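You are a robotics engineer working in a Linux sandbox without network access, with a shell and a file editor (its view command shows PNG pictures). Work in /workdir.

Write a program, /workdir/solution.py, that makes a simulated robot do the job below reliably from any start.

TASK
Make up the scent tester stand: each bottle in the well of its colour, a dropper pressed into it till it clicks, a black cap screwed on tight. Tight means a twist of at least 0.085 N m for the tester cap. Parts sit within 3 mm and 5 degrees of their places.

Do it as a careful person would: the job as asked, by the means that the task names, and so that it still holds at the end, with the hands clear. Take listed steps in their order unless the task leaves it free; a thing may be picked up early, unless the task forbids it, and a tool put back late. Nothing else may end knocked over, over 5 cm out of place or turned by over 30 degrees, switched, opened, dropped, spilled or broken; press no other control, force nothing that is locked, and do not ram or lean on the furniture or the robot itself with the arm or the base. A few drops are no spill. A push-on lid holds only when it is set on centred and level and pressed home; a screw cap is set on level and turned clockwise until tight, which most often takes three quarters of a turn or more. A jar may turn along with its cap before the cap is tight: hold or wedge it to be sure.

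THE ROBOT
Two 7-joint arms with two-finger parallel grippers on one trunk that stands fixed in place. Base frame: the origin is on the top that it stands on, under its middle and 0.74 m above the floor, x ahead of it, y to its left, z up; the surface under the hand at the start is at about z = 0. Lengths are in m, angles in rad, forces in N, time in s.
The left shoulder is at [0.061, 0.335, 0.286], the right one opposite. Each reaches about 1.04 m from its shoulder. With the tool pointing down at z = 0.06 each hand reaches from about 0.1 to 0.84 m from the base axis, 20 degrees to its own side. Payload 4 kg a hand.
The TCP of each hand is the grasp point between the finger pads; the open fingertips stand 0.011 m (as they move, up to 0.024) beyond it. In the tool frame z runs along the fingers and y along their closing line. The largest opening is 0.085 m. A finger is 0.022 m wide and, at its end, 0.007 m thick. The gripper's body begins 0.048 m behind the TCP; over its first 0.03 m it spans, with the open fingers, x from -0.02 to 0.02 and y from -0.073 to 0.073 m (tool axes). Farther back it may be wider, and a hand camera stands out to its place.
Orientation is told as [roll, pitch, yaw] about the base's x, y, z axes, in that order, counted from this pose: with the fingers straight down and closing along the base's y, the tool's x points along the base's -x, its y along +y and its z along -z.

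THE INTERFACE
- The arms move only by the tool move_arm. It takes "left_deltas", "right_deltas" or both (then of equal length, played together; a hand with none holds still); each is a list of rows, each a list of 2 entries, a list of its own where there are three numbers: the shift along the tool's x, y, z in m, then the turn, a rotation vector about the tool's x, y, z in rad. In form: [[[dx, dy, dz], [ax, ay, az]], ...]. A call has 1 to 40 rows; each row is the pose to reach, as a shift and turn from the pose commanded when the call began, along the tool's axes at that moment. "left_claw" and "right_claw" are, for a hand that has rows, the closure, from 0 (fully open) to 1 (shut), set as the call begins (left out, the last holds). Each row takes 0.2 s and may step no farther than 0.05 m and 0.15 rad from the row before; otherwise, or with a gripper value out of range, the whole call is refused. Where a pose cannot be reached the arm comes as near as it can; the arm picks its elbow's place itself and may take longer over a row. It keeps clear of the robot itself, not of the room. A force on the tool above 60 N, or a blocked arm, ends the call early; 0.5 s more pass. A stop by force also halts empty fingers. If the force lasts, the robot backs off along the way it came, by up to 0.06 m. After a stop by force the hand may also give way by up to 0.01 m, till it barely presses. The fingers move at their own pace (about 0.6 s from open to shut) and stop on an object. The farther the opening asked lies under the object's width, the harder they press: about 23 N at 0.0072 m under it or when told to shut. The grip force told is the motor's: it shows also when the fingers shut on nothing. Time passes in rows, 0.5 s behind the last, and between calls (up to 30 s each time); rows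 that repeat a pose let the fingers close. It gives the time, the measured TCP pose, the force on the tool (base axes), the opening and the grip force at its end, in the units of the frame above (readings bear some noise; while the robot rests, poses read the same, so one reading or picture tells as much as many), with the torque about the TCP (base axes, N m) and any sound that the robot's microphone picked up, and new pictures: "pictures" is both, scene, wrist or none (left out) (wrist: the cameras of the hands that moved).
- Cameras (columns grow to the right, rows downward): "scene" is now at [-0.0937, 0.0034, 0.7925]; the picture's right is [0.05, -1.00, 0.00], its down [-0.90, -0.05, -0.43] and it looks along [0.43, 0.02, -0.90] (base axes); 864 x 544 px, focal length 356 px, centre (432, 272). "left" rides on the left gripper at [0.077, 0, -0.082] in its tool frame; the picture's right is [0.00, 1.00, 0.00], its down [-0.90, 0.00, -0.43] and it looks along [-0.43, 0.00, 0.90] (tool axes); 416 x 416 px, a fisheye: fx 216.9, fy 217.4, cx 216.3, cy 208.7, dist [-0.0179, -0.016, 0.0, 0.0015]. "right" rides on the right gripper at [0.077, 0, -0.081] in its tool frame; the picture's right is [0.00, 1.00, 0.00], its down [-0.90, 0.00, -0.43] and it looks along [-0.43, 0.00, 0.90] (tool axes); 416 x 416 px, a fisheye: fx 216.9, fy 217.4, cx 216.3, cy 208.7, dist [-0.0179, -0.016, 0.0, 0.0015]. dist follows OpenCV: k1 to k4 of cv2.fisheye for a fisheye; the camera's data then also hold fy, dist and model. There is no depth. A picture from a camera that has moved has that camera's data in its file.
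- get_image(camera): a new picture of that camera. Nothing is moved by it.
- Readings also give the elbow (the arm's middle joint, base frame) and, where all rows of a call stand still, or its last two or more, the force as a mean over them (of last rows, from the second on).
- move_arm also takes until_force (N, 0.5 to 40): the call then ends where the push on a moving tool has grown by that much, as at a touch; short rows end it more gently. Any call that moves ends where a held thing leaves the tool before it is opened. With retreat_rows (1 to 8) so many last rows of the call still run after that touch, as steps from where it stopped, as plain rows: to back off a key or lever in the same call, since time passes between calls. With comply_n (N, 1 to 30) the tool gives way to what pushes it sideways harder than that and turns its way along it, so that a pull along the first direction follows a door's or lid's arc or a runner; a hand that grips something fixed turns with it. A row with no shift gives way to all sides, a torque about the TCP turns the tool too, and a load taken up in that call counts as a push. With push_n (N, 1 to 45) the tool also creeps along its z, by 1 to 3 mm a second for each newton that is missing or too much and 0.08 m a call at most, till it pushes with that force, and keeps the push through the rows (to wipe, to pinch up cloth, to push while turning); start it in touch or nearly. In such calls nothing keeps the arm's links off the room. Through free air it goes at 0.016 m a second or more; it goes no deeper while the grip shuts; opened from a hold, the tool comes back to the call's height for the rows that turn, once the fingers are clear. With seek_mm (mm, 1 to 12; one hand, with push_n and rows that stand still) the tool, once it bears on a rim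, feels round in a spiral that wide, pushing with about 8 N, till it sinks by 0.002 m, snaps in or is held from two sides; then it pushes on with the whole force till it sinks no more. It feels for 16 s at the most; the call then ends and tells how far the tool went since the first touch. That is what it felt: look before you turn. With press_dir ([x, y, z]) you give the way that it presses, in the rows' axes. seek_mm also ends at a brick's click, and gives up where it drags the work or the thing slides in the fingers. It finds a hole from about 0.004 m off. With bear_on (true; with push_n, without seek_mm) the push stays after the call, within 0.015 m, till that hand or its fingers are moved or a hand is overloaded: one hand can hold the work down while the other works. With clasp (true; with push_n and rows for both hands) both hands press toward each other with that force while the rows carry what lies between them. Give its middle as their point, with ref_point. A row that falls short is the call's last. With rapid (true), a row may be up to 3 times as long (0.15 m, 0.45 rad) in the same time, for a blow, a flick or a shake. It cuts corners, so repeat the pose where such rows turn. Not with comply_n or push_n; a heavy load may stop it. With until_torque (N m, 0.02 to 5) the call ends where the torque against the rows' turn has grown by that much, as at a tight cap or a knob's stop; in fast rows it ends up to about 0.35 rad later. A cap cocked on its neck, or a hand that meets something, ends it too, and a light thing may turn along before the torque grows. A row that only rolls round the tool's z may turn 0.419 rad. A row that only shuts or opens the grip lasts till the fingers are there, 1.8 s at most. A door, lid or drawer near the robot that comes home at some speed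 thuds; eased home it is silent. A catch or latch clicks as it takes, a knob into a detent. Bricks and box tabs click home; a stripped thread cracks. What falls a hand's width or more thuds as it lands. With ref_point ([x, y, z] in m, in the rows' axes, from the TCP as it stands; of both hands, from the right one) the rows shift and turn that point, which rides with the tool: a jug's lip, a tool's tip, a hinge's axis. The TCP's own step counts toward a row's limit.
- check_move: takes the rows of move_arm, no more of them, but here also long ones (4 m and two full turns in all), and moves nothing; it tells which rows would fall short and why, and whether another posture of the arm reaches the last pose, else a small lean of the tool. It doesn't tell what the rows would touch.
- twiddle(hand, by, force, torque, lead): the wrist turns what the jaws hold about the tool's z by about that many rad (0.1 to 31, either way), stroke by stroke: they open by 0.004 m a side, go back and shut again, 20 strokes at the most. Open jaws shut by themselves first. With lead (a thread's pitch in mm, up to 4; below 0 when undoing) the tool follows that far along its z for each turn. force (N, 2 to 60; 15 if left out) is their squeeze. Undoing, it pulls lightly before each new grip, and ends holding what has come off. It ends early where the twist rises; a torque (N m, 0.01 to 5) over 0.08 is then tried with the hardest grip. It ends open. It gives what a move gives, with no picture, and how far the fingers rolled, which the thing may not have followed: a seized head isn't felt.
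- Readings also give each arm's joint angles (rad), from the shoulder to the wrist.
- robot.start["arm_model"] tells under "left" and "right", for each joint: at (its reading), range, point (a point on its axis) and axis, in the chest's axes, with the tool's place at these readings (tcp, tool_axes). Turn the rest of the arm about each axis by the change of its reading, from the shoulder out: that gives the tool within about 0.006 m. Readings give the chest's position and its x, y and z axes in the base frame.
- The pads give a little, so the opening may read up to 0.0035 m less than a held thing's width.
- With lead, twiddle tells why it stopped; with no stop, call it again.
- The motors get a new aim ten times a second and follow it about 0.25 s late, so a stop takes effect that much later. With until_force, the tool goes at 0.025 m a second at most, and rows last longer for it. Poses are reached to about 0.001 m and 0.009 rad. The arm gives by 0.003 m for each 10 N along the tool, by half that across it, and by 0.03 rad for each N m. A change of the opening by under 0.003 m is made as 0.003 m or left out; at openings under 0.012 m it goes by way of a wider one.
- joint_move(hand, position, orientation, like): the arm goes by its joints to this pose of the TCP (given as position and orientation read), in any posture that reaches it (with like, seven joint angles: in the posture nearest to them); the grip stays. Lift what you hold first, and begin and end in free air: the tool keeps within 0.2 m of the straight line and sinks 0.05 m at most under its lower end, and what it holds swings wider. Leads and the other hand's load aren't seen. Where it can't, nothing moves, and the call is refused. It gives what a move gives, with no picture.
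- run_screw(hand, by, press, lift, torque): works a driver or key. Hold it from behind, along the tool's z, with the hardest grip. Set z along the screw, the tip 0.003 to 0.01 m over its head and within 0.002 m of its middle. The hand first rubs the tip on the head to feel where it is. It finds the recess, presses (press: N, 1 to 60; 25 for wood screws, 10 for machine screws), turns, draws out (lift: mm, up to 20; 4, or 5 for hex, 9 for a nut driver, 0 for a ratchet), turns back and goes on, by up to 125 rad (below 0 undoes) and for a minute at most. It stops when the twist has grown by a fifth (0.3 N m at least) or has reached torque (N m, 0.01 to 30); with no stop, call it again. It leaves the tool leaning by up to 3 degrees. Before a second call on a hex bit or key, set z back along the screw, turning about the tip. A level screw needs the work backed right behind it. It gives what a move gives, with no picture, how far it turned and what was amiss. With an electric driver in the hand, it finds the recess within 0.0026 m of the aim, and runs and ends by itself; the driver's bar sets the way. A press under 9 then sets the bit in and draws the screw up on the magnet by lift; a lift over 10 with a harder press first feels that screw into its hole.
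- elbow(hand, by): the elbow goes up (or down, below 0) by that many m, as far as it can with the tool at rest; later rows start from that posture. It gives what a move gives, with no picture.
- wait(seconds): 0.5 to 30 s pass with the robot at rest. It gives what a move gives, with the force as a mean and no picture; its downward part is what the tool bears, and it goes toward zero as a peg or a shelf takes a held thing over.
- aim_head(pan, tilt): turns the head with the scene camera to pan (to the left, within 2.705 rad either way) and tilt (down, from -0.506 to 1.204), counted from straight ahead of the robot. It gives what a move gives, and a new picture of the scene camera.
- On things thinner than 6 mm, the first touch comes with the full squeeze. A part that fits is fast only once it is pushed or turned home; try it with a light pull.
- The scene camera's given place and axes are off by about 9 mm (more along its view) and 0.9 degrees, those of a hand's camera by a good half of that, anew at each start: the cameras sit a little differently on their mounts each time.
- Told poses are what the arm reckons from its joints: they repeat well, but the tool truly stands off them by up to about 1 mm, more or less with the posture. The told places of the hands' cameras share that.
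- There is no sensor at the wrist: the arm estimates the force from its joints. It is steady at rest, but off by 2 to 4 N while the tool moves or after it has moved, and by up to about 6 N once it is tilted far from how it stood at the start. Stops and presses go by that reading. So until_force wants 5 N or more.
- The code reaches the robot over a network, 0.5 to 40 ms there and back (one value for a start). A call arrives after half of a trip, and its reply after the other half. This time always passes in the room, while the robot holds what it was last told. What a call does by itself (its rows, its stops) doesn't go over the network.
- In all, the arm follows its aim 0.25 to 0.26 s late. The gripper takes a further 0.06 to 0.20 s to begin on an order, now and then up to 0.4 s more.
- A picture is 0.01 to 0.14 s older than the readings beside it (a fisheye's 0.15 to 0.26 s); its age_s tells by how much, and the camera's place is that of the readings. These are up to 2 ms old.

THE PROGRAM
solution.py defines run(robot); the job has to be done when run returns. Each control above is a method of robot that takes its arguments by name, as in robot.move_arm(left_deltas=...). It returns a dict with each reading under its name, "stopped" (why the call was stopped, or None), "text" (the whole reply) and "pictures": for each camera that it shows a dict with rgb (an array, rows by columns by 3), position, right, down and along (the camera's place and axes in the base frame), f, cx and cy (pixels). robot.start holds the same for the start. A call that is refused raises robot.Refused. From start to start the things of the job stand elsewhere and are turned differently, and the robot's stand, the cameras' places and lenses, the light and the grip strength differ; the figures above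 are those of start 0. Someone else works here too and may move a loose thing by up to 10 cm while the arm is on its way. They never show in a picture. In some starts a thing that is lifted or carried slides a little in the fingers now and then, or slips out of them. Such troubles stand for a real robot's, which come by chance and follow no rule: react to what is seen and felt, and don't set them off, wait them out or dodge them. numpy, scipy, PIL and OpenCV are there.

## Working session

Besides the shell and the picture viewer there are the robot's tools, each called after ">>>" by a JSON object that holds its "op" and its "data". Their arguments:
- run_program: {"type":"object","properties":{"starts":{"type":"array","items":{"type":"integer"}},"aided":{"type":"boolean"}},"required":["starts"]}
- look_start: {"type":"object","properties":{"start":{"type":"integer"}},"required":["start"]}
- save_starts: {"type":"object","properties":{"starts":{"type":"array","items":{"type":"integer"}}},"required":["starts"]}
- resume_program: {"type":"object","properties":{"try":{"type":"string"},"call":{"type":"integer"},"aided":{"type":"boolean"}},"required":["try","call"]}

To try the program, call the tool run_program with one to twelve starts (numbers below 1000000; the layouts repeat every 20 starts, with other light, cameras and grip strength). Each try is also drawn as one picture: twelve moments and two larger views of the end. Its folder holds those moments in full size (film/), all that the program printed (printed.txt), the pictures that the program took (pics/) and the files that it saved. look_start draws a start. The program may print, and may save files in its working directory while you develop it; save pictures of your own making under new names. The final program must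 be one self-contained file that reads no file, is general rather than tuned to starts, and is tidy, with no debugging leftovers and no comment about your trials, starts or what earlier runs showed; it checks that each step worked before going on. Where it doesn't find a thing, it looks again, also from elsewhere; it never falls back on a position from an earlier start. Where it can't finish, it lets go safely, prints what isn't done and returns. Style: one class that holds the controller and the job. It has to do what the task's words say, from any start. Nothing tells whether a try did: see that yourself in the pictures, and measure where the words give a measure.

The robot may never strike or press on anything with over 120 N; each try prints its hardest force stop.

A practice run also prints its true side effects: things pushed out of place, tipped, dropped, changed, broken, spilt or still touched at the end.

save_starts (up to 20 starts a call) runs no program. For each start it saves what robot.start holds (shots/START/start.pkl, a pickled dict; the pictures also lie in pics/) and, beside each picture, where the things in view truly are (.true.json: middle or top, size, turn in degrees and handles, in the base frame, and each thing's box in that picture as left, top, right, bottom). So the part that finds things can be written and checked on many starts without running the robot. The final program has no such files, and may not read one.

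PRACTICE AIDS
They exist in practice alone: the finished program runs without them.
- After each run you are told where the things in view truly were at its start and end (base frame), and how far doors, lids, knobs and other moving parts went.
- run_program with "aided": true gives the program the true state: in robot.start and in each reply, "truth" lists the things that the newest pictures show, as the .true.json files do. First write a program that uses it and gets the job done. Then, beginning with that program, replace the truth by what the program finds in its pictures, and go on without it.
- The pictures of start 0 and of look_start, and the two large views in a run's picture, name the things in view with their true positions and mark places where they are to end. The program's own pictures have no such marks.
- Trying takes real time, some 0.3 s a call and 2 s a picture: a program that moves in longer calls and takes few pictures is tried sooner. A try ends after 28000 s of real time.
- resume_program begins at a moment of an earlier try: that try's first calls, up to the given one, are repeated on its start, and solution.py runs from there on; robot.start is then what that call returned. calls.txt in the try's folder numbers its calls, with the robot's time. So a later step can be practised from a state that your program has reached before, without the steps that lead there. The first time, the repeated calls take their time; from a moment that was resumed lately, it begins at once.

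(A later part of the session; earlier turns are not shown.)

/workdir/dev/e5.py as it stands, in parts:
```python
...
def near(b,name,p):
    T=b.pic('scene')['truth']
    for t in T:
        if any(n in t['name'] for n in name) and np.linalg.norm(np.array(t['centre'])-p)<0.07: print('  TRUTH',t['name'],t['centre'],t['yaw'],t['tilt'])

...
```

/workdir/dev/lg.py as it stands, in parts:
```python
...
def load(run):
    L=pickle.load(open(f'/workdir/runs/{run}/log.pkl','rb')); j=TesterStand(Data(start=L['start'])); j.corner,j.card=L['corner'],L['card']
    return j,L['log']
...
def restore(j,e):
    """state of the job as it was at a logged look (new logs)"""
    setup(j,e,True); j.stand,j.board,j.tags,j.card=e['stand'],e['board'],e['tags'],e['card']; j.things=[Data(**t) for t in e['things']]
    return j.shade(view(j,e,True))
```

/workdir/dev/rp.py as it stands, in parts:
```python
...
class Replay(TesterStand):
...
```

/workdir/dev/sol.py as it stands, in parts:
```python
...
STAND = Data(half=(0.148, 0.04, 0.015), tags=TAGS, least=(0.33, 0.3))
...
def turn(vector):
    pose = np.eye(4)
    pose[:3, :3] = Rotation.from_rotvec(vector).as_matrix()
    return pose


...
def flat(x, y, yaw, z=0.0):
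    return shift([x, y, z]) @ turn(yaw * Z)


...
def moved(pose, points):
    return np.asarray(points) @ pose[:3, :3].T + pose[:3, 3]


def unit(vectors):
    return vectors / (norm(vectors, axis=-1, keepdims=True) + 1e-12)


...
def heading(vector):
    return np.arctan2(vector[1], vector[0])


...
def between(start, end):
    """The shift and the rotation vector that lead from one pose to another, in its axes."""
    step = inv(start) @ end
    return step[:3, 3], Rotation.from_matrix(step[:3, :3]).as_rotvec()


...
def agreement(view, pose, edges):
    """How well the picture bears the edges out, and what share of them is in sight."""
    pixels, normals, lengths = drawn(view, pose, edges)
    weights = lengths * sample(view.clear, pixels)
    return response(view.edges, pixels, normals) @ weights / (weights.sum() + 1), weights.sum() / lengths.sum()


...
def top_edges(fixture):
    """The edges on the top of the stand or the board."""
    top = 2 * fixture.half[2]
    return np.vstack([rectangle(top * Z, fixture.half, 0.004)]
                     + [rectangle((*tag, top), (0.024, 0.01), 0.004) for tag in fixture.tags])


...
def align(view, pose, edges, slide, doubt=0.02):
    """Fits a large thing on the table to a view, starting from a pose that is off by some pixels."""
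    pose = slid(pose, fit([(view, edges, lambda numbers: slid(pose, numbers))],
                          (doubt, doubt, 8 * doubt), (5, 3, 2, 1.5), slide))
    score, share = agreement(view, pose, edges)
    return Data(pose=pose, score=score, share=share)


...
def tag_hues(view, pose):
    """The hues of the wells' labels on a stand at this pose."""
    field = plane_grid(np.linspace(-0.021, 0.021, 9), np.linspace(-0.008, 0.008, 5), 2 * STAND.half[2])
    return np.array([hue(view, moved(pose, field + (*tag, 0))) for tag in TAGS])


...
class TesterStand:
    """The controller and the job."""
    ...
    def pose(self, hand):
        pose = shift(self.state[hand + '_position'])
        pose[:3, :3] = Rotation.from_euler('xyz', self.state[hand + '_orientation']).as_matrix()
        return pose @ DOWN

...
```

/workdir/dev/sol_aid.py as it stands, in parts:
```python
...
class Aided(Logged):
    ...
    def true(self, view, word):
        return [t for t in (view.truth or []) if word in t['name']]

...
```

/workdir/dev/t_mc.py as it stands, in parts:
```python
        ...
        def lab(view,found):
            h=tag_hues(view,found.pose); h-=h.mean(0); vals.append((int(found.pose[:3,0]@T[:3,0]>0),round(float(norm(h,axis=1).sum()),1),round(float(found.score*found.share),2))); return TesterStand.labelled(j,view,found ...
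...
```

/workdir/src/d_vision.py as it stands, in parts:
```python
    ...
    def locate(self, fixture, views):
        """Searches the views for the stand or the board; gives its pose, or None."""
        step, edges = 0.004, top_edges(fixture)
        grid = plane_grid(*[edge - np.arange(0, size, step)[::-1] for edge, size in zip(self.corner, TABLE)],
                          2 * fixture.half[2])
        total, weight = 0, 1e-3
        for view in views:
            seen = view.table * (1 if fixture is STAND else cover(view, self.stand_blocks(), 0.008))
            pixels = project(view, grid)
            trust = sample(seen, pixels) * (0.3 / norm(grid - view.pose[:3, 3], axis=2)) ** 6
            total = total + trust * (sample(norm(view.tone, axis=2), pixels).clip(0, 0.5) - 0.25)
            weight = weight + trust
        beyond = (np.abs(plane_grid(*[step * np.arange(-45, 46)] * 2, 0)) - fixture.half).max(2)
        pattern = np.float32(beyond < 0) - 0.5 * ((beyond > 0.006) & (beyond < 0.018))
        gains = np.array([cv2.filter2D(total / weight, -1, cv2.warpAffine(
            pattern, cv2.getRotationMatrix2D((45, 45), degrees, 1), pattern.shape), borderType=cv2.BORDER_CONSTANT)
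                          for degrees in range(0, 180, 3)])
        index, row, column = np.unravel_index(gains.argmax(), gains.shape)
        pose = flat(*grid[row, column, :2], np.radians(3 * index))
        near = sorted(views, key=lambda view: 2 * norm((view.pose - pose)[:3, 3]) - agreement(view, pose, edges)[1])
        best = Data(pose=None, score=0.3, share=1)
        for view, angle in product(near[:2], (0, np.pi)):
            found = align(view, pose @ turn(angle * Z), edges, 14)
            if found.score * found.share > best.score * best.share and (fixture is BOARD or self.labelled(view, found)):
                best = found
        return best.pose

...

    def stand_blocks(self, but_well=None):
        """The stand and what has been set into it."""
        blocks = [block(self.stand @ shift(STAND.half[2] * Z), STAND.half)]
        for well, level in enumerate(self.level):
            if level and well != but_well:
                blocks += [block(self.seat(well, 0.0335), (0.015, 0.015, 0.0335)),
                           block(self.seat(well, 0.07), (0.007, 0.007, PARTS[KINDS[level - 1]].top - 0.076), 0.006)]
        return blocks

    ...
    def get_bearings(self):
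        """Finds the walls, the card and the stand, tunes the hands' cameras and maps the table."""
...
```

```bash
cd /workdir; cat src/f_job.py; cat dev/build.sh; cat dev/lg.py; cat dev/rp.py
```

```text
    # The job

    def attempt(self, run, meeting=False):
        """Travels to a run, which counts as failed until it has been carried out."""
        self.trying = (run.hand, run.poses[-1])
        self.travel(run, meeting)

    def go_on(self, run, index):
        """Moves to just above a run's end, if the hand is still about at this pose of it; tells whether it was."""
        offset, rotation = between(self.pose(run.hand), run.poses[index])
        if norm(offset) > (0.015 if index else 0.04) or norm(rotation) > 0.3:
            return False
        self.trying = (run.hand, run.poses[-1])
        if not self.can_reach(run.hand, *run.poses[index:]):
            raise RuntimeError(f'the {run.hand} arm does not reach far enough')
        self.reach(run.hand, *run.poses[index:2])
        return True

    def candidates(self, kind):
        """The known things of a kind that a well is waiting for; searches if there are none."""
        for searching in (False, True):
            if searching:
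                self.survey(kind)
            things = [thing for thing in self.things if thing.kind == kind and self.open_wells(thing)]
            if things:
                return things
        raise RuntimeError(f'no {kind} was found')

    def next_plan(self, kind):
        """The plan for the next thing of a kind; if all are hemmed in, for one that is in the way."""
        things = self.candidates(kind)
        plan = self.choose(things)
        if plan is None:
            place = things[self.random.integers(len(things))].pose[:3, 3]
            self.look_over(place[:2])
            plan = (self.choose(self.candidates(kind))
                    or self.choose([thing for thing in self.things if norm(thing.pose[:3, 3] - place) < 0.06]))
        if plan is None:
            raise RuntimeError(f'there is no free grip on any {kind}')
        return plan

    def close_in(self, kind):
        """Brings a hand over a thing, looking from high and from low; gives the plan for it."""
        plan = self.next_plan(kind)
        for _ in range(6):
            if plan.thing.kind == 'cap' and norm(plan.thing.clues) < 0.7:
                self.look_along(plan.thing)
                plan = self.next_plan(kind)
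            hand, thing, seen = plan.run.hand, plan.thing, []
            self.attempt(plan.run)
            self.set_opening(hand, plan.grip.opening)
            for index in (0, 1):
                seen += self.inspect(self.look(hand))
                plan = (among(thing, self.things) and self.choose([thing])) or self.next_plan(kind)
                if plan.thing is not thing or plan.run.hand != hand or not self.go_on(plan.run, index):
                    break
                self.set_opening(hand, plan.grip.opening)
            else:
                if among(thing, seen) or self.doubt(hand, plan.grip.tool):
                    return plan
                self.forget(thing)
                self.lost = thing.pose[:2, 3]
                raise RuntimeError(f'the {thing.kind} cannot be seen from the {hand} hand')
        raise RuntimeError(f'no hand got over a {kind}')

    def feel_to(self, hand, goal):
        """Moves the open hand round a thing; a single stop by force may be the arm's own doing."""
        if self.glide(hand, goal, until_force=10):
            self.reach(hand, goal, until_force=10)

    def pick(self, plan):
        hand, grip, thing = plan.run.hand, plan.grip, plan.thing
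        self.lost = thing.pose[:2, 3]
        self.feel_to(hand, grip.tool)
        width = self.set_opening(hand, 0)
        self.forget(thing)
        if abs(width - grip.width) > (0.0012 if grip.passable and thing.kind == 'dropper' else 0.005):
            self.set_opening(hand, max(grip.opening, width + 0.006))
            raise RuntimeError(f'the grip on the {thing.kind} is {width * 1000:.1f} mm wide')
        self.lost = None
        self.held[hand] = Data(kind=thing.kind, clues=thing.clues, well=plan.well, passable=grip.passable,
                               offset=grip.offset, width=width, tries=0)
        self.reach(hand, plan.run.poses[0])
        self.check_held(hand, [self.look(hand)])

    def set_down(self, hand):
        held, run = self.held[hand], self.resting_place(hand)
        self.attempt(run)
        self.inspect(self.look(hand))
        gap = gaps(placed(run.poses, hand_balls(held.width + 0.015, held)), self.clutter()).min()
        if gap < 0 or not self.go_on(run, 0):
            raise RuntimeError(f'the spot for the {held.kind} is not surely free')
        for _ in range(2):
            self.glide(hand, run.poses[2], until_force=8)
        pose = rested(held.kind, self.pose(hand) @ held.offset)
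        self.let_go(hand, held.width + 0.015)
        self.things.append(self.new_thing(held.kind, pose, held.clues if held.kind == 'bottle' else 5 * pose[:3, 2]))
        self.reach(hand, run.poses[0])
        self.inspect(self.look(hand))

    def take_over(self, taker, kind, goal):
        """Closes the hand on the head of a thing in the other hand; the grip's width tells whether it is right."""
        part = PARTS[kind]
        for _ in range(3):
            self.reach(taker, goal @ shift(-0.02 * Z))
            self.feel_to(taker, goal)
            width = self.set_opening(taker, 0)
            if abs(width - part.head_width) < 0.0012:
                return width
            self.set_opening(taker, part.openings[0])
            goal = goal @ shift(np.sign(part.head_width - width) * 0.0025 * Z)
        raise RuntimeError(f'the {taker} hand got no proper hold on the {kind}')

    def hand_over(self, giver):
        """Passes the held thing to the other hand; where that hand truly stands is seen from the giver."""
        taker, held = OTHER[giver], self.held[giver]
        opening, meeting = PARTS[held.kind].openings[0], self.meeting(giver)
        self.attempt(meeting.giving)
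        self.attempt(meeting.taking, meeting=True)
        self.set_opening(taker, opening)
        own, facing = self.look(giver), self.look(taker)
        facing.pose = self.mismatch[taker] @ facing.pose
        seen = self.check_held(giver, [own, facing])
        width = self.take_over(taker, held.kind, inv(self.mismatch[taker]) @ seen @ inv(meeting.offset))
        given = self.pose(giver) @ held.offset
        held = self.held[taker] = Data(**vars(held) | dict(passable=False, offset=meeting.offset, width=width, tries=0))
        self.let_go(giver, opening)
        self.reach(giver, meeting.giving.poses[1])
        own, facing, tool = self.look(taker), self.look(giver), self.pose(taker)
        self.mismatch[taker] = shift(sideways(facing, tool, width) * tool[:3, 0])
        facing.pose = inv(self.mismatch[taker]) @ facing.pose
        held.offset = shift(between(self.mismatch[taker] @ tool, given)[0] * X) @ held.offset
        self.check_held(taker, [own, facing])

    def line_up(self, hand, well):
        """Holds the thing just above its place, as freshly seen; gives the pose at which it is in."""
        held = self.held[hand]
        for _ in range(3):
            run = self.insertion(hand, held.kind, held.offset, [well])
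            if run is None:
                held.well = None
                break
            self.attempt(run)
            for index in (0, 1):
                view = self.look(hand)
                self.check_held(hand, [view])
                self.follow_stand(view)
                run.poses = self.insertion_poses(held.kind, held.offset, well, run.spin)
                if not self.go_on(run, index):
                    break
            else:
                return run.poses[2]
        raise RuntimeError(f'the {hand} hand cannot get over well {well + 1}')

    def is_in(self, hand, goal):
        """Tells whether the held thing has got down to its goal, or has been heard to snap in."""
        return 'snap' in self.sounds or self.pose(hand)[2, 3] - goal[2, 3] <= PARTS[self.held[hand].kind].slack

    def sink(self, hand, goal):
        """Lowers the held thing till it bears; gives how far above the goal it has stopped."""
        for _ in range(2):
            if not self.is_in(hand, goal):
                self.glide(hand, shift(-0.009 * Z) @ goal, until_force=7)
        return self.pose(hand)[2, 3] - goal[2, 3]

    def lower(self, hand, goal):
        """Lowers the thing into its place; if it lands on the rim, hops round in a spiral till it goes in."""
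        held, height = self.held[hand], self.sink(hand, goal)
        if held.kind == 'cap' and height > 0.02:
            held.offset, held.well = held.offset @ turn(np.pi * X), None
            raise RuntimeError('the cap is held upside down')
        for probe in PROBES:
            if not self.is_in(hand, goal):
                aim = shift(moved(turn(heading(goal[:3, 0]) * Z), probe)) @ goal
                self.glide(hand, shift(0.004 * Z) @ self.pose(hand), shift((height + 0.004) * Z) @ aim)
                height = self.sink(hand, aim)
        if height < -0.0075 or not self.is_in(hand, goal):
            raise RuntimeError(f'the {held.kind} does not go into its place')

    def click_in(self, hand):
        """Presses the dropper till it snaps in; in between, a loosened grip lets it right itself."""
        held = self.held[hand]
        for force in (18, 24, 32):
            self.press(hand, force, rows=8)
            if 'snap' in self.sounds:
                return
            self.set_opening(hand, held.width + 0.004)
            self.set_opening(hand, 0)
        held.well = None
        raise RuntimeError('the dropper did not click')

    def free_roll(self, hand, well, way):
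        """How far the hand can roll one way over a well, up to a stroke's length."""
        pose, blocks = self.pose(hand), self.clutter(but_well=well) + self.arm_blocks(OTHER[hand])
        for angle in np.arange(0.1, 2.05, 0.1):
            if (gaps(placed([pose @ turn(way * angle * Z)], body_balls(0.04)), blocks).min() < 0.004
                    or abs(self.posture(hand)[6] + SIDE[hand] * way * angle) > 2.5):
                break
        return angle - 0.1

    def stroke(self, hand, well, way):
        """Rolls the open hand back, then turns the cap on (way 1) or back (way -1) as far as there is room."""
        self.glide(hand, self.pose(hand) @ turn(-way * self.free_roll(hand, well, -way) * Z))
        options = {'torque': CAP_TORQUE, 'lead': CAP_LEAD_MM} if way > 0 else {'torque': 4 * CAP_TORQUE}
        angle = max(self.free_roll(hand, well, way), 0.5)
        reply = self.command('twiddle', hand=hand, by=way * angle, force=20, **options)
        if self.width(hand) < PARTS['cap'].head_width / 2:
            self.lost = self.pose(hand)[:2, 3]
            raise RuntimeError('the cap has fallen off its bottle')
        return max(abs(reply['fingers rolled']), 0.4), 'torque asked' in reply['text']

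    def run_down(self, hand, well):
        """Starts the gripped cap on its thread and turns it till it withstands two strokes; gives the angle."""
        self.press(hand, 5, rows=3)
        turned, tight = self.free_roll(hand, well, 1), 0
        self.glide(hand, self.pose(hand) @ turn(turned * Z), push_n=5)
        self.let_go(hand, PARTS['cap'].head_width + 0.01)
        while turned < CAP_TURN[1] and tight < 2:
            angle, resists = self.stroke(hand, well, 1)
            turned, tight = turned + angle, (tight + 1) * resists
        return turned

    def screw_cap(self, hand, well):
        """Screws the cap on; one that binds too early or never is turned back and started anew."""
        least, most = CAP_TURN
        turned = self.run_down(hand, well)
        if least < turned < most:
            return
        while turned > -1:
            turned -= self.stroke(hand, well, -1)[0]
        self.set_opening(hand, 0)
        if not least < self.run_down(hand, well) < most:
            self.faults.append(f'the cap in well {well + 1} is not properly tight')

    def insert(self, hand):
        kind, well = self.held[hand].kind, self.held[hand].well
        goal = self.line_up(hand, well)
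        self.sounds = ''
        self.lower(hand, goal)
        if kind == 'dropper':
            self.click_in(hand)
        elif kind == 'cap':
            self.screw_cap(hand, well)
        self.let_go(hand, PARTS[kind].head_width + 0.01)
        self.level[well] += 1

    def advance(self, kind):
        """Takes the next step toward setting in a thing of the kind."""
        hand = next((hand for hand in HANDS if self.held[hand] is not None), None)
        if hand is None:
            return self.pick(self.close_in(kind))
        held = self.held[hand]
        held.tries += 1
        if held.well is None or held.tries > 3:
            return self.set_down(hand)
        return self.hand_over(hand) if held.passable else self.insert(hand)

    def recover(self):
        """Draws the hands apart and up, and looks at the place where a thing may have been lost."""
        close = norm(self.pose('left')[:3, 3] - self.pose('right')[:3, 3]) < 0.08
        for hand in HANDS:
            if close and self.held[hand] is None:
                self.set_opening(hand, max(self.width(hand), 0.028))
                self.glide(hand, self.pose(hand) @ shift(-0.06 * Z))
        for hand in HANDS:
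            self.rise(hand)
        if self.lost is not None:
            self.last_place, self.lost = self.lost, None
            self.look_over(self.last_place)

    def persist(self, step, done, patience):
        """Repeats a step until it is done or patience is at an end; setbacks use it up faster."""
        while patience > 0 and not done():
            patience -= 1
            self.trying = None
            try:
                self.recover()
                step()
            except (RuntimeError, ValueError, self.robot.Refused) as setback:
                print(f'Setback at {self.state["t"]:.0f} s: {setback}')
                self.failed += [self.trying] if self.trying else []
                patience -= 3
        return done()

    def finish(self):
        """Puts down what the hands still hold and takes them out of the way."""
        for hand in HANDS:
            if self.held[hand] is not None:
                self.set_down(hand)
        for hand in HANDS:
            self.park(hand)
        self.finished = True

    def work(self):
        if self.persist(self.get_bearings, lambda: self.tags is not None, 16):
            for level, kind in enumerate(KINDS):
                self.persist(lambda: self.advance(kind), lambda: level not in self.level, 90)
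        self.persist(self.finish, lambda: self.finished, 16)
        self.faults += [f'well {well + 1} lacks its {", ".join(KINDS[level:])}'
                        for well, level in enumerate(self.level) if level < len(KINDS)]
        for fault in self.faults:
            print(f'Not done: {fault}.')


def run(robot):
    TesterStand(robot).work()
#!/bin/bash
# build.sh out [addon...]
cd /workdir; out=$1; shift
cat src/a_head.py src/b_optics.py src/c_motion.py src/d_vision.py src/e_plan.py src/f_job.py "$@" > $out
python3 -m py_compile $out
import sys,pickle,glob; sys.path.insert(0,'/workdir/dev')
from sol import *
def load(run):
    L=pickle.load(open(f'/workdir/runs/{run}/log.pkl','rb')); j=TesterStand(Data(start=L['start'])); j.corner,j.card=L['corner'],L['card']
    return j,L['log']
def rgb(e): return cv2.imdecode(np.frombuffer(e['png'],np.uint8),1)
def setup(j,e,mounts=False):
    j.state=e['state']; j.held={h:v and Data(**v) for h,v in e['held'].items()}; j.level=list(e['level'])
    if mounts: j.mounts={k:v.copy() for k,v in e['mounts'].items()}
def view(j,e,mounts=False):
    setup(j,e,mounts); v=j.view(e['camera'],dict(e['picture'],rgb=rgb(e))); v.rgb=rgb(e); v.truth=e['truth']; return v
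def sheet(ims,cols,name='pics/m.png'):
    H=max(i.shape[0] for i in ims);W=max(i.shape[1] for i in ims)
    ims=[cv2.copyMakeBorder(np.ascontiguousarray(i),0,H-i.shape[0],0,W-i.shape[1],0) for i in ims]
    while len(ims)%cols: ims.append(ims[0]*0)
    cv2.imwrite('/workdir/'+name,np.vstack([np.hstack(ims[i:i+cols]) for i in range(0,len(ims),cols)])[...,::-1])
def label(im,t):
    im=np.ascontiguousarray(im); cv2.putText(im,str(t),(2,11),0,.4,(255,0,0),1); return im
if __name__=='__main__':
    j,L=load(sys.argv[1]); sheet([label(rgb(L[int(i)]),f"{i} {L[int(i)]['tag']}") for i in sys.argv[2:]],4)
def loaded(run):
    j,L=load(run); vars(j).update(pickle.load(open(f'/workdir/runs/{run}/cal.pkl','rb'))); return j,L
NAMES = ['jasmine', 'orange', 'apple', 'peony', 'sandalwood']
def kind_of(n): return 'cap' if 'cap' in n else 'dropper' if 'insert' in n else 'bottle' if n.split()[0] in NAMES else None
def restore(j,e):
    """state of the job as it was at a logged look (new logs)"""
    setup(j,e,True); j.stand,j.board,j.tags,j.card=e['stand'],e['board'],e['tags'],e['card']; j.things=[Data(**t) for t in e['things']]
    return j.shade(view(j,e,True))
# replays get_bearings on the pictures of an unlogged run
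from lg import *
import json
class Replay(TesterStand):
    def __init__(s,run,k):
        st=pickle.load(open(f'/workdir/shots/{k}/start.pkl','rb')); super().__init__(Data(start=st)); s.state=dict(st)
        s.files=[f for f in sorted(glob.glob(f'/workdir/runs/{run}/pics/*.json')) if '/000_' not in f]
        s.told={h:inv(s.pose(h))@s.campose(st['pictures'][h]) for h in HANDS}
    @staticmethod
    def campose(p):
        T=shift(p['position']); T[:3,:3]=Rotation.from_matrix(np.array([p[a] for a in ('right','down','along')]).T).as_matrix(); return T
    def nextpic(s):
        f=s.files.pop(0); p=json.load(open(f)); p['rgb']=cv2.imread(f[:-4]+'png')[...,::-1]; return f.split('_')[-1][:-5],p
    def command(s,control,**k):
        return dict(pictures={'scene':s.nextpic()[1]})
    def look_at(s,target,height,hands=HANDS,roll=None):
        h,p=s.nextpic(); T=s.campose(p)@inv(s.told[h])
        s.state[h+'_position']=T[:3,3]; s.state[h+'_orientation']=Rotation.from_matrix((T@DOWN)[:3,:3]).as_euler('xyz')
        o=OTHER[h]; q=np.r_[np.array([0.3*SIDE[o],-0.25,0,1.35,0,1.5])*s.arms[o].signs[:6],0]; P=s.forward(o,[q])[0][0]
        s.state[o+'_joint angles']=q; s.state[o+'_position']=P[:3,3]; s.state[o+'_orientation']=Rotation.from_matrix((P@DOWN)[:3,:3]).as_euler('xyz')
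        v=s.shade(s.view(h,p)); v.rgb=p['rgb']; return [v]
def dr(v,pose,edges,col,im=None):
    im=np.ascontiguousarray(v.rgb.copy()) if im is None else im
    for p in project(v,moved(pose,edges[:,:3])): cv2.circle(im,(int(round(p[0])),int(round(p[1]))),0,col,-1)
    return im
```

```bash
cd /workdir; cat src/c_motion.py; cat dev/t_mc.py; ls; ls dev
```

```text
class TesterStand:
    """The controller and the job."""

    def __init__(self, robot):
        self.robot = robot
        self.state = robot.start
        self.random = np.random.default_rng(0)
        self.arms = {hand: self.arm_model(hand) for hand in HANDS}
        self.held = dict.fromkeys(HANDS)
        self.mounts, self.mismatch = {}, dict.fromkeys(HANDS, np.eye(4))
        self.corner = self.card = self.stand = self.board = self.tags = None
        self.things, self.poor_views, self.aside = [], [], np.zeros(2)
        self.last_place, self.lost = MIDDLE, None
        self.failed, self.faults = [], []
        self.sounds = ''
        self.trying = None
        self.finished = False
        self.level = [0] * len(WELLS)

    # Kinematics

    def arm_model(self, hand):
        model, chest = self.state['arm_model'][hand], np.array(self.state['chest position'])
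        points = np.array(model['point']) + chest
        twists = np.zeros((7, 4, 4))
        for twist, axis, point in zip(twists, unit(np.array(model['axis'])), points):
            twist[:3, :3] = np.cross(np.eye(3), axis)
            twist[:3, 3] = -np.cross(axis, point)
        tool = shift(np.array(model['tcp']) + chest)
        tool[:3, :3] = np.array(model['tool_axes']).T
        side = SIDE[hand]
        return Data(at=np.array(model['at']), points=points, twists=twists, tool=tool,
                    shoulder=np.r_[points[0, :2], points[1, 2]],
                    signs=np.array([-side, 1, side, 1, side, 1, side]),
                    upper=norm(points[3] - points[1]), fore=norm(points[5] - points[3]),
                    last=norm(tool[:3, 3] - points[5]))

    def forward(self, hand, postures):
        """The tool's poses and the joints' places for a list of postures."""
        arm = self.arms[hand]
        angles = (np.asarray(postures) - arm.at)[:, :, None, None]
        steps = np.eye(4) + np.sin(angles) * arm.twists + (1 - np.cos(angles)) * (arm.twists @ arm.twists)
        chain, joints = np.eye(4), []
        for index, point in enumerate(arm.points):
            chain = chain @ steps[:, index]
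            joints.append(chain[:, :3, :3] @ point + chain[:, :3, 3])
        return chain @ arm.tool, np.stack(joints, 1)

    def inverse(self, hand, poses):
        """A posture for each pose and elbow swivel; NaN where the arm cannot take it."""
        arm = self.arms[hand]
        poses = np.repeat(np.asarray(poses), len(SWIVELS), axis=0)
        swivel = np.tile(SWIVELS, len(poses) // len(SWIVELS))[:, None]
        wrist = poses[:, :3, 3] - arm.last * poses[:, :3, 2] - arm.shoulder
        for _ in range(3):
            span, along = norm(wrist, axis=1, keepdims=True), unit(wrist)
            up = unit(Z - along * along[:, 2:])
            out = np.cos(swivel) * up + np.sin(swivel) * np.cross(along, up)
            cosine = np.clip((arm.upper ** 2 + span ** 2 - arm.fore ** 2) / (2 * arm.upper * span), -1, 0.999)
            upper = cosine * along + np.sqrt(1 - cosine ** 2) * out
            fore = unit(wrist - arm.upper * upper)
            hinge = unit(np.cross(upper, fore))
            first = zyz(np.stack([np.cross(hinge, upper), hinge, upper], -1))
            back = np.abs(first[:, 2]) > np.pi / 2
            first[back] = first[back] * (1, -1, 1) + (np.pi, 0, np.pi)
            elbow = np.arccos(np.clip((upper * fore).sum(1), -1, 1))
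            forearm = np.stack([np.cross(hinge, fore), hinge, fore], 1)
            last = zyz(forearm @ poses[:, :3, :3] * (-1, -1, 1))
            postures = wrapped(np.c_[first, elbow, last] * arm.signs)
            miss = poses[:, :3, 3] - self.forward(hand, postures)[0][:, :3, 3]
            wrist = wrist + miss
        postures[(norm(miss, axis=1) > 0.003) | (np.abs(postures) > JOINT_LIMITS).any(1)
                 | (postures[:, 3] < 0.25)] = np.nan
        return postures.reshape(-1, len(SWIVELS), 7)

    def pose(self, hand):
        pose = shift(self.state[hand + '_position'])
        pose[:3, :3] = Rotation.from_euler('xyz', self.state[hand + '_orientation']).as_matrix()
        return pose @ DOWN

    def posture(self, hand):
        return np.array(self.state[hand + '_joint angles'])

    def width(self, hand):
        return self.state[hand + '_grip_width']

    # Clearance

    def link_balls(self, hand, postures):
        joints = self.forward(hand, postures)[1]
        shoulder, elbow, wrist = joints[:, 1], joints[:, 3], joints[:, 5]
        centres = [shoulder + (elbow - shoulder) * part for part in (0.4, 0.55, 0.7, 0.85, 1)]
        centres += [elbow + (wrist - elbow) * part for part in (0.2, 0.4, 0.6, 0.8, 1)]
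        radii = [0.055] * 3 + [0.07, 0.07, 0.06] + [0.05] * 3 + [0.055]
        return np.dstack([np.stack(centres, 1), np.tile(radii, (len(joints), 1))])

    def arm_balls(self, hand, postures):
        tool = placed(self.forward(hand, postures)[0], hand_balls(self.width(hand), self.held[hand]))
        return np.concatenate([self.link_balls(hand, postures), tool], 1)

    def arm_blocks(self, hand):
        return ball_blocks(self.arm_balls(hand, [self.posture(hand)])[0])

    def columns(self):
        """The columns on which the arms stand."""
        return [row for arm in self.arms.values() for row in (
            block(shift(arm.shoulder), (0, 0, 0), 0.068),
            block(shift(arm.shoulder * (1, 1, 0.5)), (0, 0, arm.shoulder[2] / 2), 0.049))]

    def room(self):
        """The walls, the card, the trunk and the arms' columns."""
        back, left = self.corner
        blocks = [block(shift([back + 0.5, 0, 0]), (0.5, 2, 2)), block(shift([0, left + 0.5, 0]), (2, 0.5, 2)),
                  block(shift([-0.1, 0, 0.5]), (0.11, 0.02, 0.5), 0.02),
                  block(shift(0.0475 * Z), (0.07, 0.028, 0.0475)),
                  block(np.eye(4), (0.02, 0.02, 0.01), 0.03)] + self.columns()
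        if self.card is None:
            return blocks + [block(self.card_pose(back - CARD.setback, left - TABLE[1] / 2, 0),
                                   (0.02, 1, CARD.height), 0.01)]
        return blocks + [block(self.card @ shift(CARD.height / 2 * Z), (0, CARD.width / 2, CARD.height / 2), 0.01)]

    @staticmethod
    def card_pose(x, y, yaw):
        return flat(x, y, yaw) @ turn(CARD.lean * Y)

    def seat(self, well, height):
        return self.stand @ shift([*WELLS[well], height])

    def clutter(self, but_thing=None, but_well=None):
        """The room and all that stands on the table."""
        return (self.room() + self.stand_blocks(but_well) + self.board_blocks()
                + [block(thing.pose, PARTS[thing.kind].half) for thing in self.things if thing is not but_thing])

    def stations(self, hand, poses):
        """The best run of postures through the poses with its cost, or None."""
        runs = self.inverse(hand, poses).transpose(1, 0, 2)
        steps = np.abs(np.diff(runs, axis=1, prepend=runs[:, :1])).max((1, 2))
        usable = steps < 1.5
        if not usable.any():
            return None
        runs = runs[usable]
        clear = gaps(self.link_balls(hand, runs.reshape(-1, 7)), self.room()).reshape(len(runs), -1).min(1)
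        slack = (JOINT_LIMITS - np.abs(runs)).min((1, 2))
        cost = (0.4 * np.abs(SWIVELS[usable]) + 0.08 * np.abs(runs[:, 0] - self.posture(hand)).max(1)
                + 8 * np.maximum(0.08 - clear, 0) + 1.5 * np.maximum(0.3 - slack, 0)
                + np.maximum(0.7 - runs[:, :, 3].min(1), 0) + np.where(clear > 0.005, 0, np.inf))
        best = cost.argmin()
        return Data(hand=hand, poses=poses, postures=runs[best], cost=cost[best]) if cost[best] < np.inf else None

    # Motion

    def command(self, control, **arguments):
        """Calls the robot, and notices a thing that has left the fingers."""
        self.state = getattr(self.robot, control)(**arguments)
        self.sounds += str(self.state.get('heard', ''))
        for hand in HANDS:
            held = self.held[hand]
            if held is not None and self.width(hand) < 0.6 * held.width:
                self.held[hand], self.lost = None, self.pose(hand)[:2, 3]
                raise RuntimeError(f'the {held.kind} slipped out of the {hand} hand')
        return self.state

    def rows(self, hand, poses, pace=0.035, spin=0.14):
        start = last = self.pose(hand)
        rows = []
        for pose in poses:
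            offset, rotation = between(last, pose)
            count = int(max(norm(offset) / pace, norm(rotation) / spin)) + 1
            for part in np.arange(1, count + 1) / count:
                step = between(start, last @ shift(offset * part) @ turn(rotation * part))
                rows.append([vector.tolist() for vector in step])
            last = pose
        return rows

    def glide(self, hand, *poses, **options):
        """Moves the tool along straight lines; tells whether it was stopped."""
        return self.command('move_arm', **{hand + '_deltas': self.rows(hand, poses)}, **options)['stopped']

    def reach(self, hand, *poses, **options):
        """Moves the tool along straight lines that have to be free."""
        stopped = self.glide(hand, *poses, **options)
        offset, rotation = between(self.pose(hand), poses[-1])
        if norm(offset) > 0.004 or norm(rotation) > 0.04:
            raise RuntimeError(f'the {hand} hand fell short: {stopped}')

    def press(self, hand, force, rows=5, **options):
        return self.command('move_arm', **{hand + '_deltas': [STILL] * rows}, push_n=force, **options)

    def set_opening(self, hand, opening):
        if opening == 0 or abs(opening - self.width(hand)) > 0.002:
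            self.command('move_arm', **{hand + '_deltas': [STILL], hand + '_claw': max(0, 1 - opening / WIDEST)})
        return self.width(hand)

    def let_go(self, hand, opening):
        self.held[hand] = None
        self.set_opening(hand, opening)

    def rise(self, hand):
        """Draws the hand straight up to where it can travel."""
        pose = self.pose(hand)
        if pose[2, 3] < TRAVEL_HEIGHT - 0.025:
            self.glide(hand, shift((TRAVEL_HEIGHT - pose[2, 3]) * Z) @ pose)

    def route(self, hand, goal):
        """Postures that lead to the goal clear of everything, or None."""
        start = self.posture(hand)
        blocks = self.room() + self.arm_blocks(OTHER[hand]) + [block(np.eye(4), (2, 2, TRAVEL_FLOOR))]
        needed = np.minimum(gaps(self.arm_balls(hand, [start, goal]), blocks).min() - 0.002, 0.005)

        def free(first, last):
            count = int(np.abs(last - first).max() / 0.1) + 2
            return all(gaps(self.arm_balls(hand, part), blocks).min() > needed
                       for part in np.array_split(np.linspace(first, last, count), count // 8 + 1))

        if free(start, goal):
            return [goal]
        noise = self.random.normal(size=(300, 7)) * (0.3, 0.25, 0.2, 0.3, 0.2, 0.3, 0) - (0, 0.2, 0, 0, 0, 0, 0)
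        vias = np.clip(start + (goal - start) * self.random.random((300, 7)) + noise, -JOINT_LIMITS, JOINT_LIMITS)
        vias = vias[np.argsort(norm(vias - start, axis=1) + norm(vias - goal, axis=1))]
        return next(([via, goal] for via in vias if free(via, via) and free(start, via) and free(via, goal)), None)

    def leg(self, hand, posture, pose=None, splits=2):
        """Moves the arm by its joints to a posture; if that is refused, in two halves."""
        pose = self.forward(hand, [posture])[0][0] if pose is None else pose
        orientation = Rotation.from_matrix((pose @ DOWN)[:3, :3]).as_euler('xyz')
        try:
            self.command('joint_move', hand=hand, position=pose[:3, 3].tolist(),
                         orientation=orientation.tolist(), like=posture.tolist())
        except self.robot.Refused:
            if not splits:
                raise
            self.leg(hand, (posture + self.posture(hand)) / 2, None, splits - 1)
            self.leg(hand, posture, pose, splits - 1)
        if self.state['stopped']:
            raise RuntimeError(f'the {hand} arm was stopped on its way: {self.state["stopped"]}')

    def swing(self, hand, route, pose=None):
        """Follows a route by the joints, in legs short enough to be taken directly."""
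        postures = []
        for first, last in zip([self.posture(hand)] + route, route):
            postures += list(np.linspace(first, last, int(np.abs(last - first).max() / 2) + 2)[1:])
        for posture in postures[:-1]:
            self.leg(hand, posture)
        self.leg(hand, postures[-1], pose)

    def park(self, hand):
        """Raises the arm out of the way of the other arm and of the head's camera."""
        posture = np.r_[np.array([0.3 * SIDE[hand], -0.25, 0, 1.35, 0, 1.5]) * self.arms[hand].signs[:6],
                        np.clip(self.posture(hand)[6], -2.6, 2.6)]
        if np.abs(posture - self.posture(hand)).max() > 0.15:
            self.rise(hand)
            route = self.route(hand, posture)
            if route is None:
                raise RuntimeError(f'the {hand} arm has no way to its parking place')
            self.swing(hand, route)

    def travel(self, run, meeting=False):
        """Takes an arm to the first pose of a run; the other arm makes room for the whole run."""
        hand, other = run.hand, OTHER[run.hand]
        self.rise(hand)
        crowded = not meeting and gaps(self.arm_balls(hand, run.postures), self.arm_blocks(other)).min() < 0.06
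        route = None if crowded else self.route(hand, run.postures[0])
        if route is None and not meeting:
            self.park(other)
            route = self.route(hand, run.postures[0])
        if route is None:
            raise RuntimeError(f'the {hand} arm finds no free way')
        self.swing(hand, route, run.poses[0])

    def can_reach(self, hand, *poses):
        reply = self.robot.check_move(**{hand + '_deltas': self.rows(hand, poses)})
        return 'fall short' not in reply['text']

# Monte Carlo of locate + calibrate with extra mount errors
from lg import *
import sol
runs=[r.split('/')[-2] for r in sorted(glob.glob('/workdir/runs/0[1-9]*_start*/trace.txt')) if r.split('/')[-2]>='012' and r.split('/')[-2][:3]!='013']
rng=np.random.default_rng(int(sys.argv[1])+10*int(sys.argv[3]))
for run in runs[int(sys.argv[1])::2]:
    j,L=load(run); corner=np.array(j.corner); n=next(i for i,e in enumerate(L) if e['tag']!='look_at'); L=L[:n+1]
    true=L[n]['mounts']; T=L[n]['stand']
    st=[t for e in L for t in e['truth'] or [] if 'stand' in t['name']][0]; T=flat(*st['centre'][:2],np.radians(st['yaw']))
    for rep in range(2):
        j.mounts={h:true[h]@nudge(rng.normal(size=6)*([.0038]*3+[.0075]*3)) for h in HANDS}; j.tags=None; j.corner=corner.copy(); j.card=L[0]['card']
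        off={h:np.round(norm(between(true[h],j.mounts[h])[0])*1000) for h in HANDS}
        vs=[j.shade(view(j,e)) for e in L[:n]]; j.trace_table(vs[:6]); vals=[]
        def lab(view,found):
            h=tag_hues(view,found.pose); h-=h.mean(0); vals.append((int(found.pose[:3,0]@T[:3,0]>0),round(float(norm(h,axis=1).sum()),1),round(float(found.score*found.share),2))); return TesterStand.labelled(j,view,found)
        j.labelled=lab
        j.stand=j.locate(STAND,[j.shade(v) for v in vs[:6]])
        if j.stand is None: print(run,'NOT FOUND',vals,flush=True); continue
        first=np.round(between(T,j.stand)[0][:2]*1000)
        try:
            for h in HANDS: j.calibrate(h,[v for v in vs[6:] if v.camera==h])
            res=[(round(norm(a)*1000,1),round(np.degrees(norm(b)),2)) for a,b in (between(true[h],j.mounts[h]) for h in HANDS)]
        except RuntimeError as e: res=str(e)
        print(run,list(off.values()),first,'yaw %.1f'%np.degrees(between(T,j.stand)[1][2]),vals,res,flush=True)
__pycache__
dev
final_v1.py
pics
runs
shots
solution.py
src
src_bak1
src_bak2
src_bak3
src_bak4
src_bak5
src_bak6
start0
__pycache__
aid.py
allmap.sh
base.py
base2.py
build.sh
cal.pkl
cal.py
cam.py
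crops.py
e1.py
e2.py
e3.py
e4.py
e5.py
e6.py
e7.py
e8.py
fake.py
kin.py
lay.py
lg.py
log.py
mont.py
ov.py
rp.py
sol.py
sol_aid.py
sol_old.py
stress.py
stress2.py
stress3.py
t7.py
t_a.py
t_aim.py
t_bd.py
t_board.py
t_board2.py
t_c0.py
t_c1.py
t_c2.py
t_cache.py
t_cal.py
t_card.py
t_clue.py
t_col.py
t_col2.py
t_crumb.py
t_crumb2.py
t_d1.py
t_d2.py
t_dims.py
t_edge.py
t_f2.py
t_f3.py
t_fing.py
t_fix.py
t_g.py
t_held.py
t_held2.py
t_hop.py
t_map.py
t_mask.py
t_mc.py
t_mem.py
t_moved.py
t_one.py
t_one2.py
t_photo.py
t_prep.py
t_prep2.py
t_prep3.py
t_rest.py
t_rest2.py
t_room.py
t_screw.py
t_seed.py
t_seed2.py
t_seed3.py
t_show.py
t_st.py
t_st2.py
t_st3.py
t_st4.py
t_stock.py
t_tab.py
t_tab2.py
t_tab3.py
t_tab4.py
t_true.py
t_true2.py
t_v.py
t_wall.py
t_x.py
t_x2.py
t_y.py
t_y2.py
t_y3.py
t_y4.py
t_y5.py
t_y6.py
t_y7.py
tr.sh
```

```bash
cd /workdir; dev/build.sh dev/sol.py; cat > dev/t_lab.py <<'EOF'
from lg import *
runs=[r.split('/')[-2] for r in sorted(glob.glob('/workdir/runs/01[67]_start*/log.pkl'))]
for run in runs[int(sys.argv[1])::2]:
    j,L=load(run); out=[]
    for i,e in enumerate(L):
        if e['tag']!='look_at' or e.get('tags') is None or not any(e['level']): continue
        st=[t for t in e['truth'] or [] if 'stand' in t['name']]
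        if not st: continue
        v=restore(j,e); T=flat(*st[0]['centre'][:2],np.radians(st[0]['yaw']))
        sc,sh=agreement(v,T,top_edges(STAND))
        if sh<0.7 or norm(v.pose[:3,3]-T[:3,3])>0.42: continue
        r=[]
        for P in (T,T@turn(np.pi*Z)):
            f=align(v,P,top_edges(STAND),14); h=tag_hues(v,f.pose); h-=h.mean(0)
            r+=[round(float((h*j.tags).sum()),2),round(float(norm(h,axis=1).sum()),2),round(float(f.score*f.share),2)]
        print(run,i,''.join(map(str,e['level'])),'eye y %.2f'%moved(inv(T),v.pose[:3,3])[1],r[:3],r[3:],flush=True)
EOF
cd dev; export OMP_NUM_THREADS=1; (python3 t_lab.py 0 > /tmp/l0.txt 2>&1 & python3 t_lab.py 1 > /tmp/l1.txt 2>&1; wait); cat /tmp/l0.txt /tmp/l1.txt | head -80; cat /tmp/l0.txt /tmp/l1.txt | wc -l
```

```text
016_start200 34 10101 eye y -0.03 [1.99, 2.15, 0.98] [0.02, 0.09, 0.36]
016_start200 35 10101 eye y 0.03 [1.97, 2.15, 1.0] [0.03, 0.07, 0.5]
016_start203 34 01010 eye y 0.04 [1.89, 2.01, 0.8] [-0.03, 0.22, 0.43]
016_start203 46 01111 eye y -0.00 [1.97, 2.09, 0.66] [0.12, 0.17, 0.28]
016_start207 34 00111 eye y 0.00 [2.03, 2.21, 0.84] [-0.1, 0.19, 0.4]
016_start207 35 00111 eye y -0.07 [2.04, 2.22, 0.84] [-0.16, 0.3, 0.42]
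016_start210 68 11221 eye y -0.09 [1.93, 2.05, 0.77] [0.05, 0.15, 0.35]
016_start210 69 11221 eye y -0.06 [2.0, 2.13, 0.71] [-0.01, 0.09, 0.33]
016_start214 30 01110 eye y -0.13 [2.07, 2.28, 0.66] [-0.26, 0.64, 0.3]
016_start214 31 01110 eye y -0.17 [1.69, 1.79, 0.5] [-0.49, 0.59, 0.29]
016_start214 32 01110 eye y -0.00 [1.86, 2.06, 0.83] [0.09, 0.16, 0.35]
016_start214 35 01110 eye y 0.18 [1.23, 1.45, 0.34] [0.0, 0.69, 0.21]
016_start214 36 01110 eye y -0.13 [1.95, 2.05, 0.59] [0.0, 0.38, 0.28]
016_start214 40 01110 eye y 0.19 [1.21, 1.39, 0.55] [0.07, 0.14, 0.31]
016_start214 48 11110 eye y 0.04 [1.41, 1.67, 0.67] [-0.12, 0.65, 0.42]
016_start214 50 11110 eye y -0.10 [2.03, 2.18, 0.65] [0.05, 0.37, 0.29]
016_start214 54 11110 eye y 0.21 [0.74, 0.86, 0.45] [0.07, 0.09, 0.11]
016_start214 86 21112 eye y 0.00 [1.84, 1.96, 0.83] [0.05, 0.11, 0.42]
016_start214 87 21112 eye y -0.04 [2.0, 2.13, 0.88] [0.04, 0.15, 0.39]
016_start217 30 10100 eye y -0.12 [1.96, 2.18, 0.65] [0.17, 0.31, 0.35]
016_start217 33 10100 eye y -0.12 [2.07, 2.31, 0.64] [0.02, 0.26, 0.35]
016_start217 48 10111 eye y -0.16 [2.18, 2.39, 0.61] [-0.33, 0.55, 0.28]
016_start217 50 10111 eye y -0.16 [2.04, 2.28, 0.61] [-0.16, 0.41, 0.29]
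016_start217 51 10111 eye y -0.08 [1.98, 2.21, 0.62] [-0.1, 0.33, 0.29]
016_start217 52 10111 eye y -0.29 [1.31, 1.67, 0.54] [-0.1, 0.72, 0.36]
016_start217 53 10111 eye y -0.10 [2.24, 2.44, 0.54] [-0.25, 0.38, 0.28]
017_start302 108 33222 eye y -0.19 [2.03, 2.18, 0.71] [0.06, 0.38, 0.35]
017_start311 98 22232 eye y 0.10 [0.95, 1.27, 0.32] [-0.18, 0.32, 0.23]
016_start201 34 11010 eye y 0.00 [2.02, 2.19, 0.81] [-0.07, 0.16, 0.36]
016_start201 35 11010 eye y -0.05 [2.06, 2.24, 0.78] [-0.37, 0.85, 0.34]
016_start206 24 01000 eye y -0.10 [1.84, 2.0, 0.69] [-0.27, 0.36, 0.37]
016_start208 34 01011 eye y 0.05 [2.03, 2.23, 1.06] [-0.11, 0.18, 0.58]
016_start208 35 01011 eye y 0.03 [2.03, 2.22, 1.0] [-0.09, 0.13, 0.45]
016_start208 63 21121 eye y 0.14 [0.64, 0.82, 0.36] [0.01, 0.12, 0.25]
016_start212 50 11211 eye y 0.02 [2.0, 2.21, 0.84] [-0.1, 0.24, 0.43]
016_start212 51 11211 eye y -0.00 [2.15, 2.36, 0.87] [-0.13, 0.25, 0.43]
016_start212 68 12211 eye y 0.01 [1.86, 2.06, 0.75] [-0.14, 0.25, 0.32]
016_start212 69 12211 eye y 0.01 [1.97, 2.18, 0.85] [-0.11, 0.24, 0.42]
016_start215 59 11121 eye y 0.05 [2.09, 2.27, 0.93] [-0.11, 0.2, 0.56]
016_start215 60 11121 eye y 0.01 [2.2, 2.37, 0.77] [-0.02, 0.08, 0.39]
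016_start219 35 11110 eye y -0.06 [2.02, 2.19, 0.87] [0.02, 0.12, 0.41]
016_start219 67 11221 eye y -0.02 [2.03, 2.17, 0.82] [-0.11, 0.16, 0.39]
016_start219 68 11221 eye y -0.01 [2.06, 2.21, 0.9] [-0.09, 0.11, 0.44]
016_start219 73 12221 eye y -0.18 [2.11, 2.25, 0.64] [-0.02, 0.46, 0.36]
017_start313 98 22223 eye y -0.10 [2.13, 2.27, 0.74] [-0.13, 0.24, 0.34]
017_start318 101 32222 eye y -0.01 [2.05, 2.21, 0.68] [0.48, 0.89, 0.35]
46
```

```bash
cd /workdir; python3 - <<'EOF'
p='src/d_vision.py'; s=open(p).read()
a=s.index("        best = Data(pose=None, score=0.3, share=1)"); b=s.index("    def stand_blocks")
s=s[:a]+'''        best, most = None, 0.3
        for view, angle in product(near[:2], (0, np.pi)):
            found = align(view, pose @ turn(angle * Z), edges, 14)
            merit = found.score * found.share * (self.labelled(view, found.pose) if fixture is STAND else 1)
            if merit > most:
                best, most = found.pose, merit
        return best

    def labelled(self, view, pose):
        """How surely a stand at this pose shows labels of several colours; once they are known, in their order."""
        hues = tag_hues(view, pose)
        hues -= hues.mean(0)
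        return min((hues * (unit(hues) if self.tags is None else self.tags)).sum() / 1.2, 1)

'''+s[b:]
open(p,'w').write(s)
p='dev/t_mc.py'; s=open(p).read()
s=s.replace("""        def lab(view,found):
            h=tag_hues(view,found.pose); h-=h.mean(0); vals.append((int(found.pose[:3,0]@T[:3,0]>0),round(float(norm(h,axis=1).sum()),1),round(float(found.score*found.share),2))); return TesterStand.labelled(j,view,found)
        j.labelled=lab
""","")
s=s.replace("print(run,list(off.values()),first,'yaw %.1f'%np.degrees(between(T,j.stand)[1][2]),vals,res,flush=True)","print(run,'yaw %.1f'%np.degrees(between(T,j.stand)[1][2]),res if isinstance(res,str) else 'mount %.1f mm %.2f deg'%tuple(np.max(res,axis=0)),flush=True)")
open(p,'w').write(s)
EOF
dev/build.sh dev/sol.py; awk 'length>120' dev/sol.py; cd dev; export OMP_NUM_THREADS=1
cat > t_rp.py <<'EOF'
from rp import *
for k in map(int,sys.argv[2:]):
    j=Replay(f'{sys.argv[1]}_start{k}',k)
    try: j.get_bearings()
    except Exception as e: print(k,'ERR',e); continue
    tr=[t for f in glob.glob(f'/workdir/shots/{k}/pics/*.true.json') for t in json.load(open(f))]
    print(k,np.round(j.stand[:2,3],4),round(np.degrees(heading(j.stand[:3,0])),1),[(t.kind[0],t.well) if t.kind=='bottle' else t.kind[0] for t in j.things])
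EOF
ls ../shots | tr '\n' ' '; (python3 t_mc.py 0 x 3 > /tmp/m0.txt 2>&1 &  python3 t_rp.py 019 1017; python3 t_mc.py 1 x 3 > /tmp/m1.txt 2>&1; wait); cat /tmp/m0.txt /tmp/m1.txt | wc -l;  cat /tmp/m0.txt /tmp/m1.txt | awk '{ if ($4!="mount" || $3>1 || $3<-1 || $5>1.5 || $7>0.6) print }'
```

```text
0 1 10 1017 11 12 13 14 15 16 17 18 19 2 3 4 5 6 7 8 9 1017 ERR 'scene'
96
014_start16 yaw -0.5 mount 1.2 mm 3.53 deg
016_start203 yaw 1.1 the left camera does not show the stand where it should be
```

```bash
cd /workdir/dev; export OMP_NUM_THREADS=1; grep -n -e 014_start16 -e 016_start203 /tmp/m0.txt /tmp/m1.txt; sed -i 's/except Exception as e: print(k,.ERR.,e); continue/except Exception as e: print(k,"ERR",e)/' t_rp.py; python3 t_rp.py 019 1017; python3 - <<'EOF'
import json,glob
for f in glob.glob('/workdir/shots/1017/pics/*scene*.true.json'):
    d=json.load(open(f)); d=d if isinstance(d,list) else d.get('things',d)
    print([t for t in d if 'stand' in t['name']])
EOF
cat /tmp/m0.txt /tmp/m1.txt | awk '{print $5, $7}' | sort -n -k2 | tail -12
```

```text
/tmp/m0.txt:17:014_start16 yaw -0.5 mount 1.2 mm 3.53 deg
/tmp/m0.txt:18:014_start16 yaw -0.5 mount 0.1 mm 0.03 deg
/tmp/m0.txt:31:016_start203 yaw -0.0 mount 0.0 mm 0.02 deg
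/tmp/m0.txt:32:016_start203 yaw 1.1 the left camera does not show the stand where it should be
1017 ERR 'scene'
1017 [0.3338 0.0551] -89.9 []
[{'name': 'tester stand', 'centre': [0.334, 0.055, 0.015], 'size': [0.296, 0.08, 0.03], 'yaw': -89.0, 'tilt': 0, 'foot_top_z': [0.0, 0.03], 'box': [387, 197, 522, 254]}]
0.1 0.04
0.1 0.04
0.1 0.04
0.1 0.04
0.1 0.04
0.1 0.05
0.1 0.05
0.1 0.05
0.1 0.05
0.1 0.05
0.1 0.05
1.2 3.53
```

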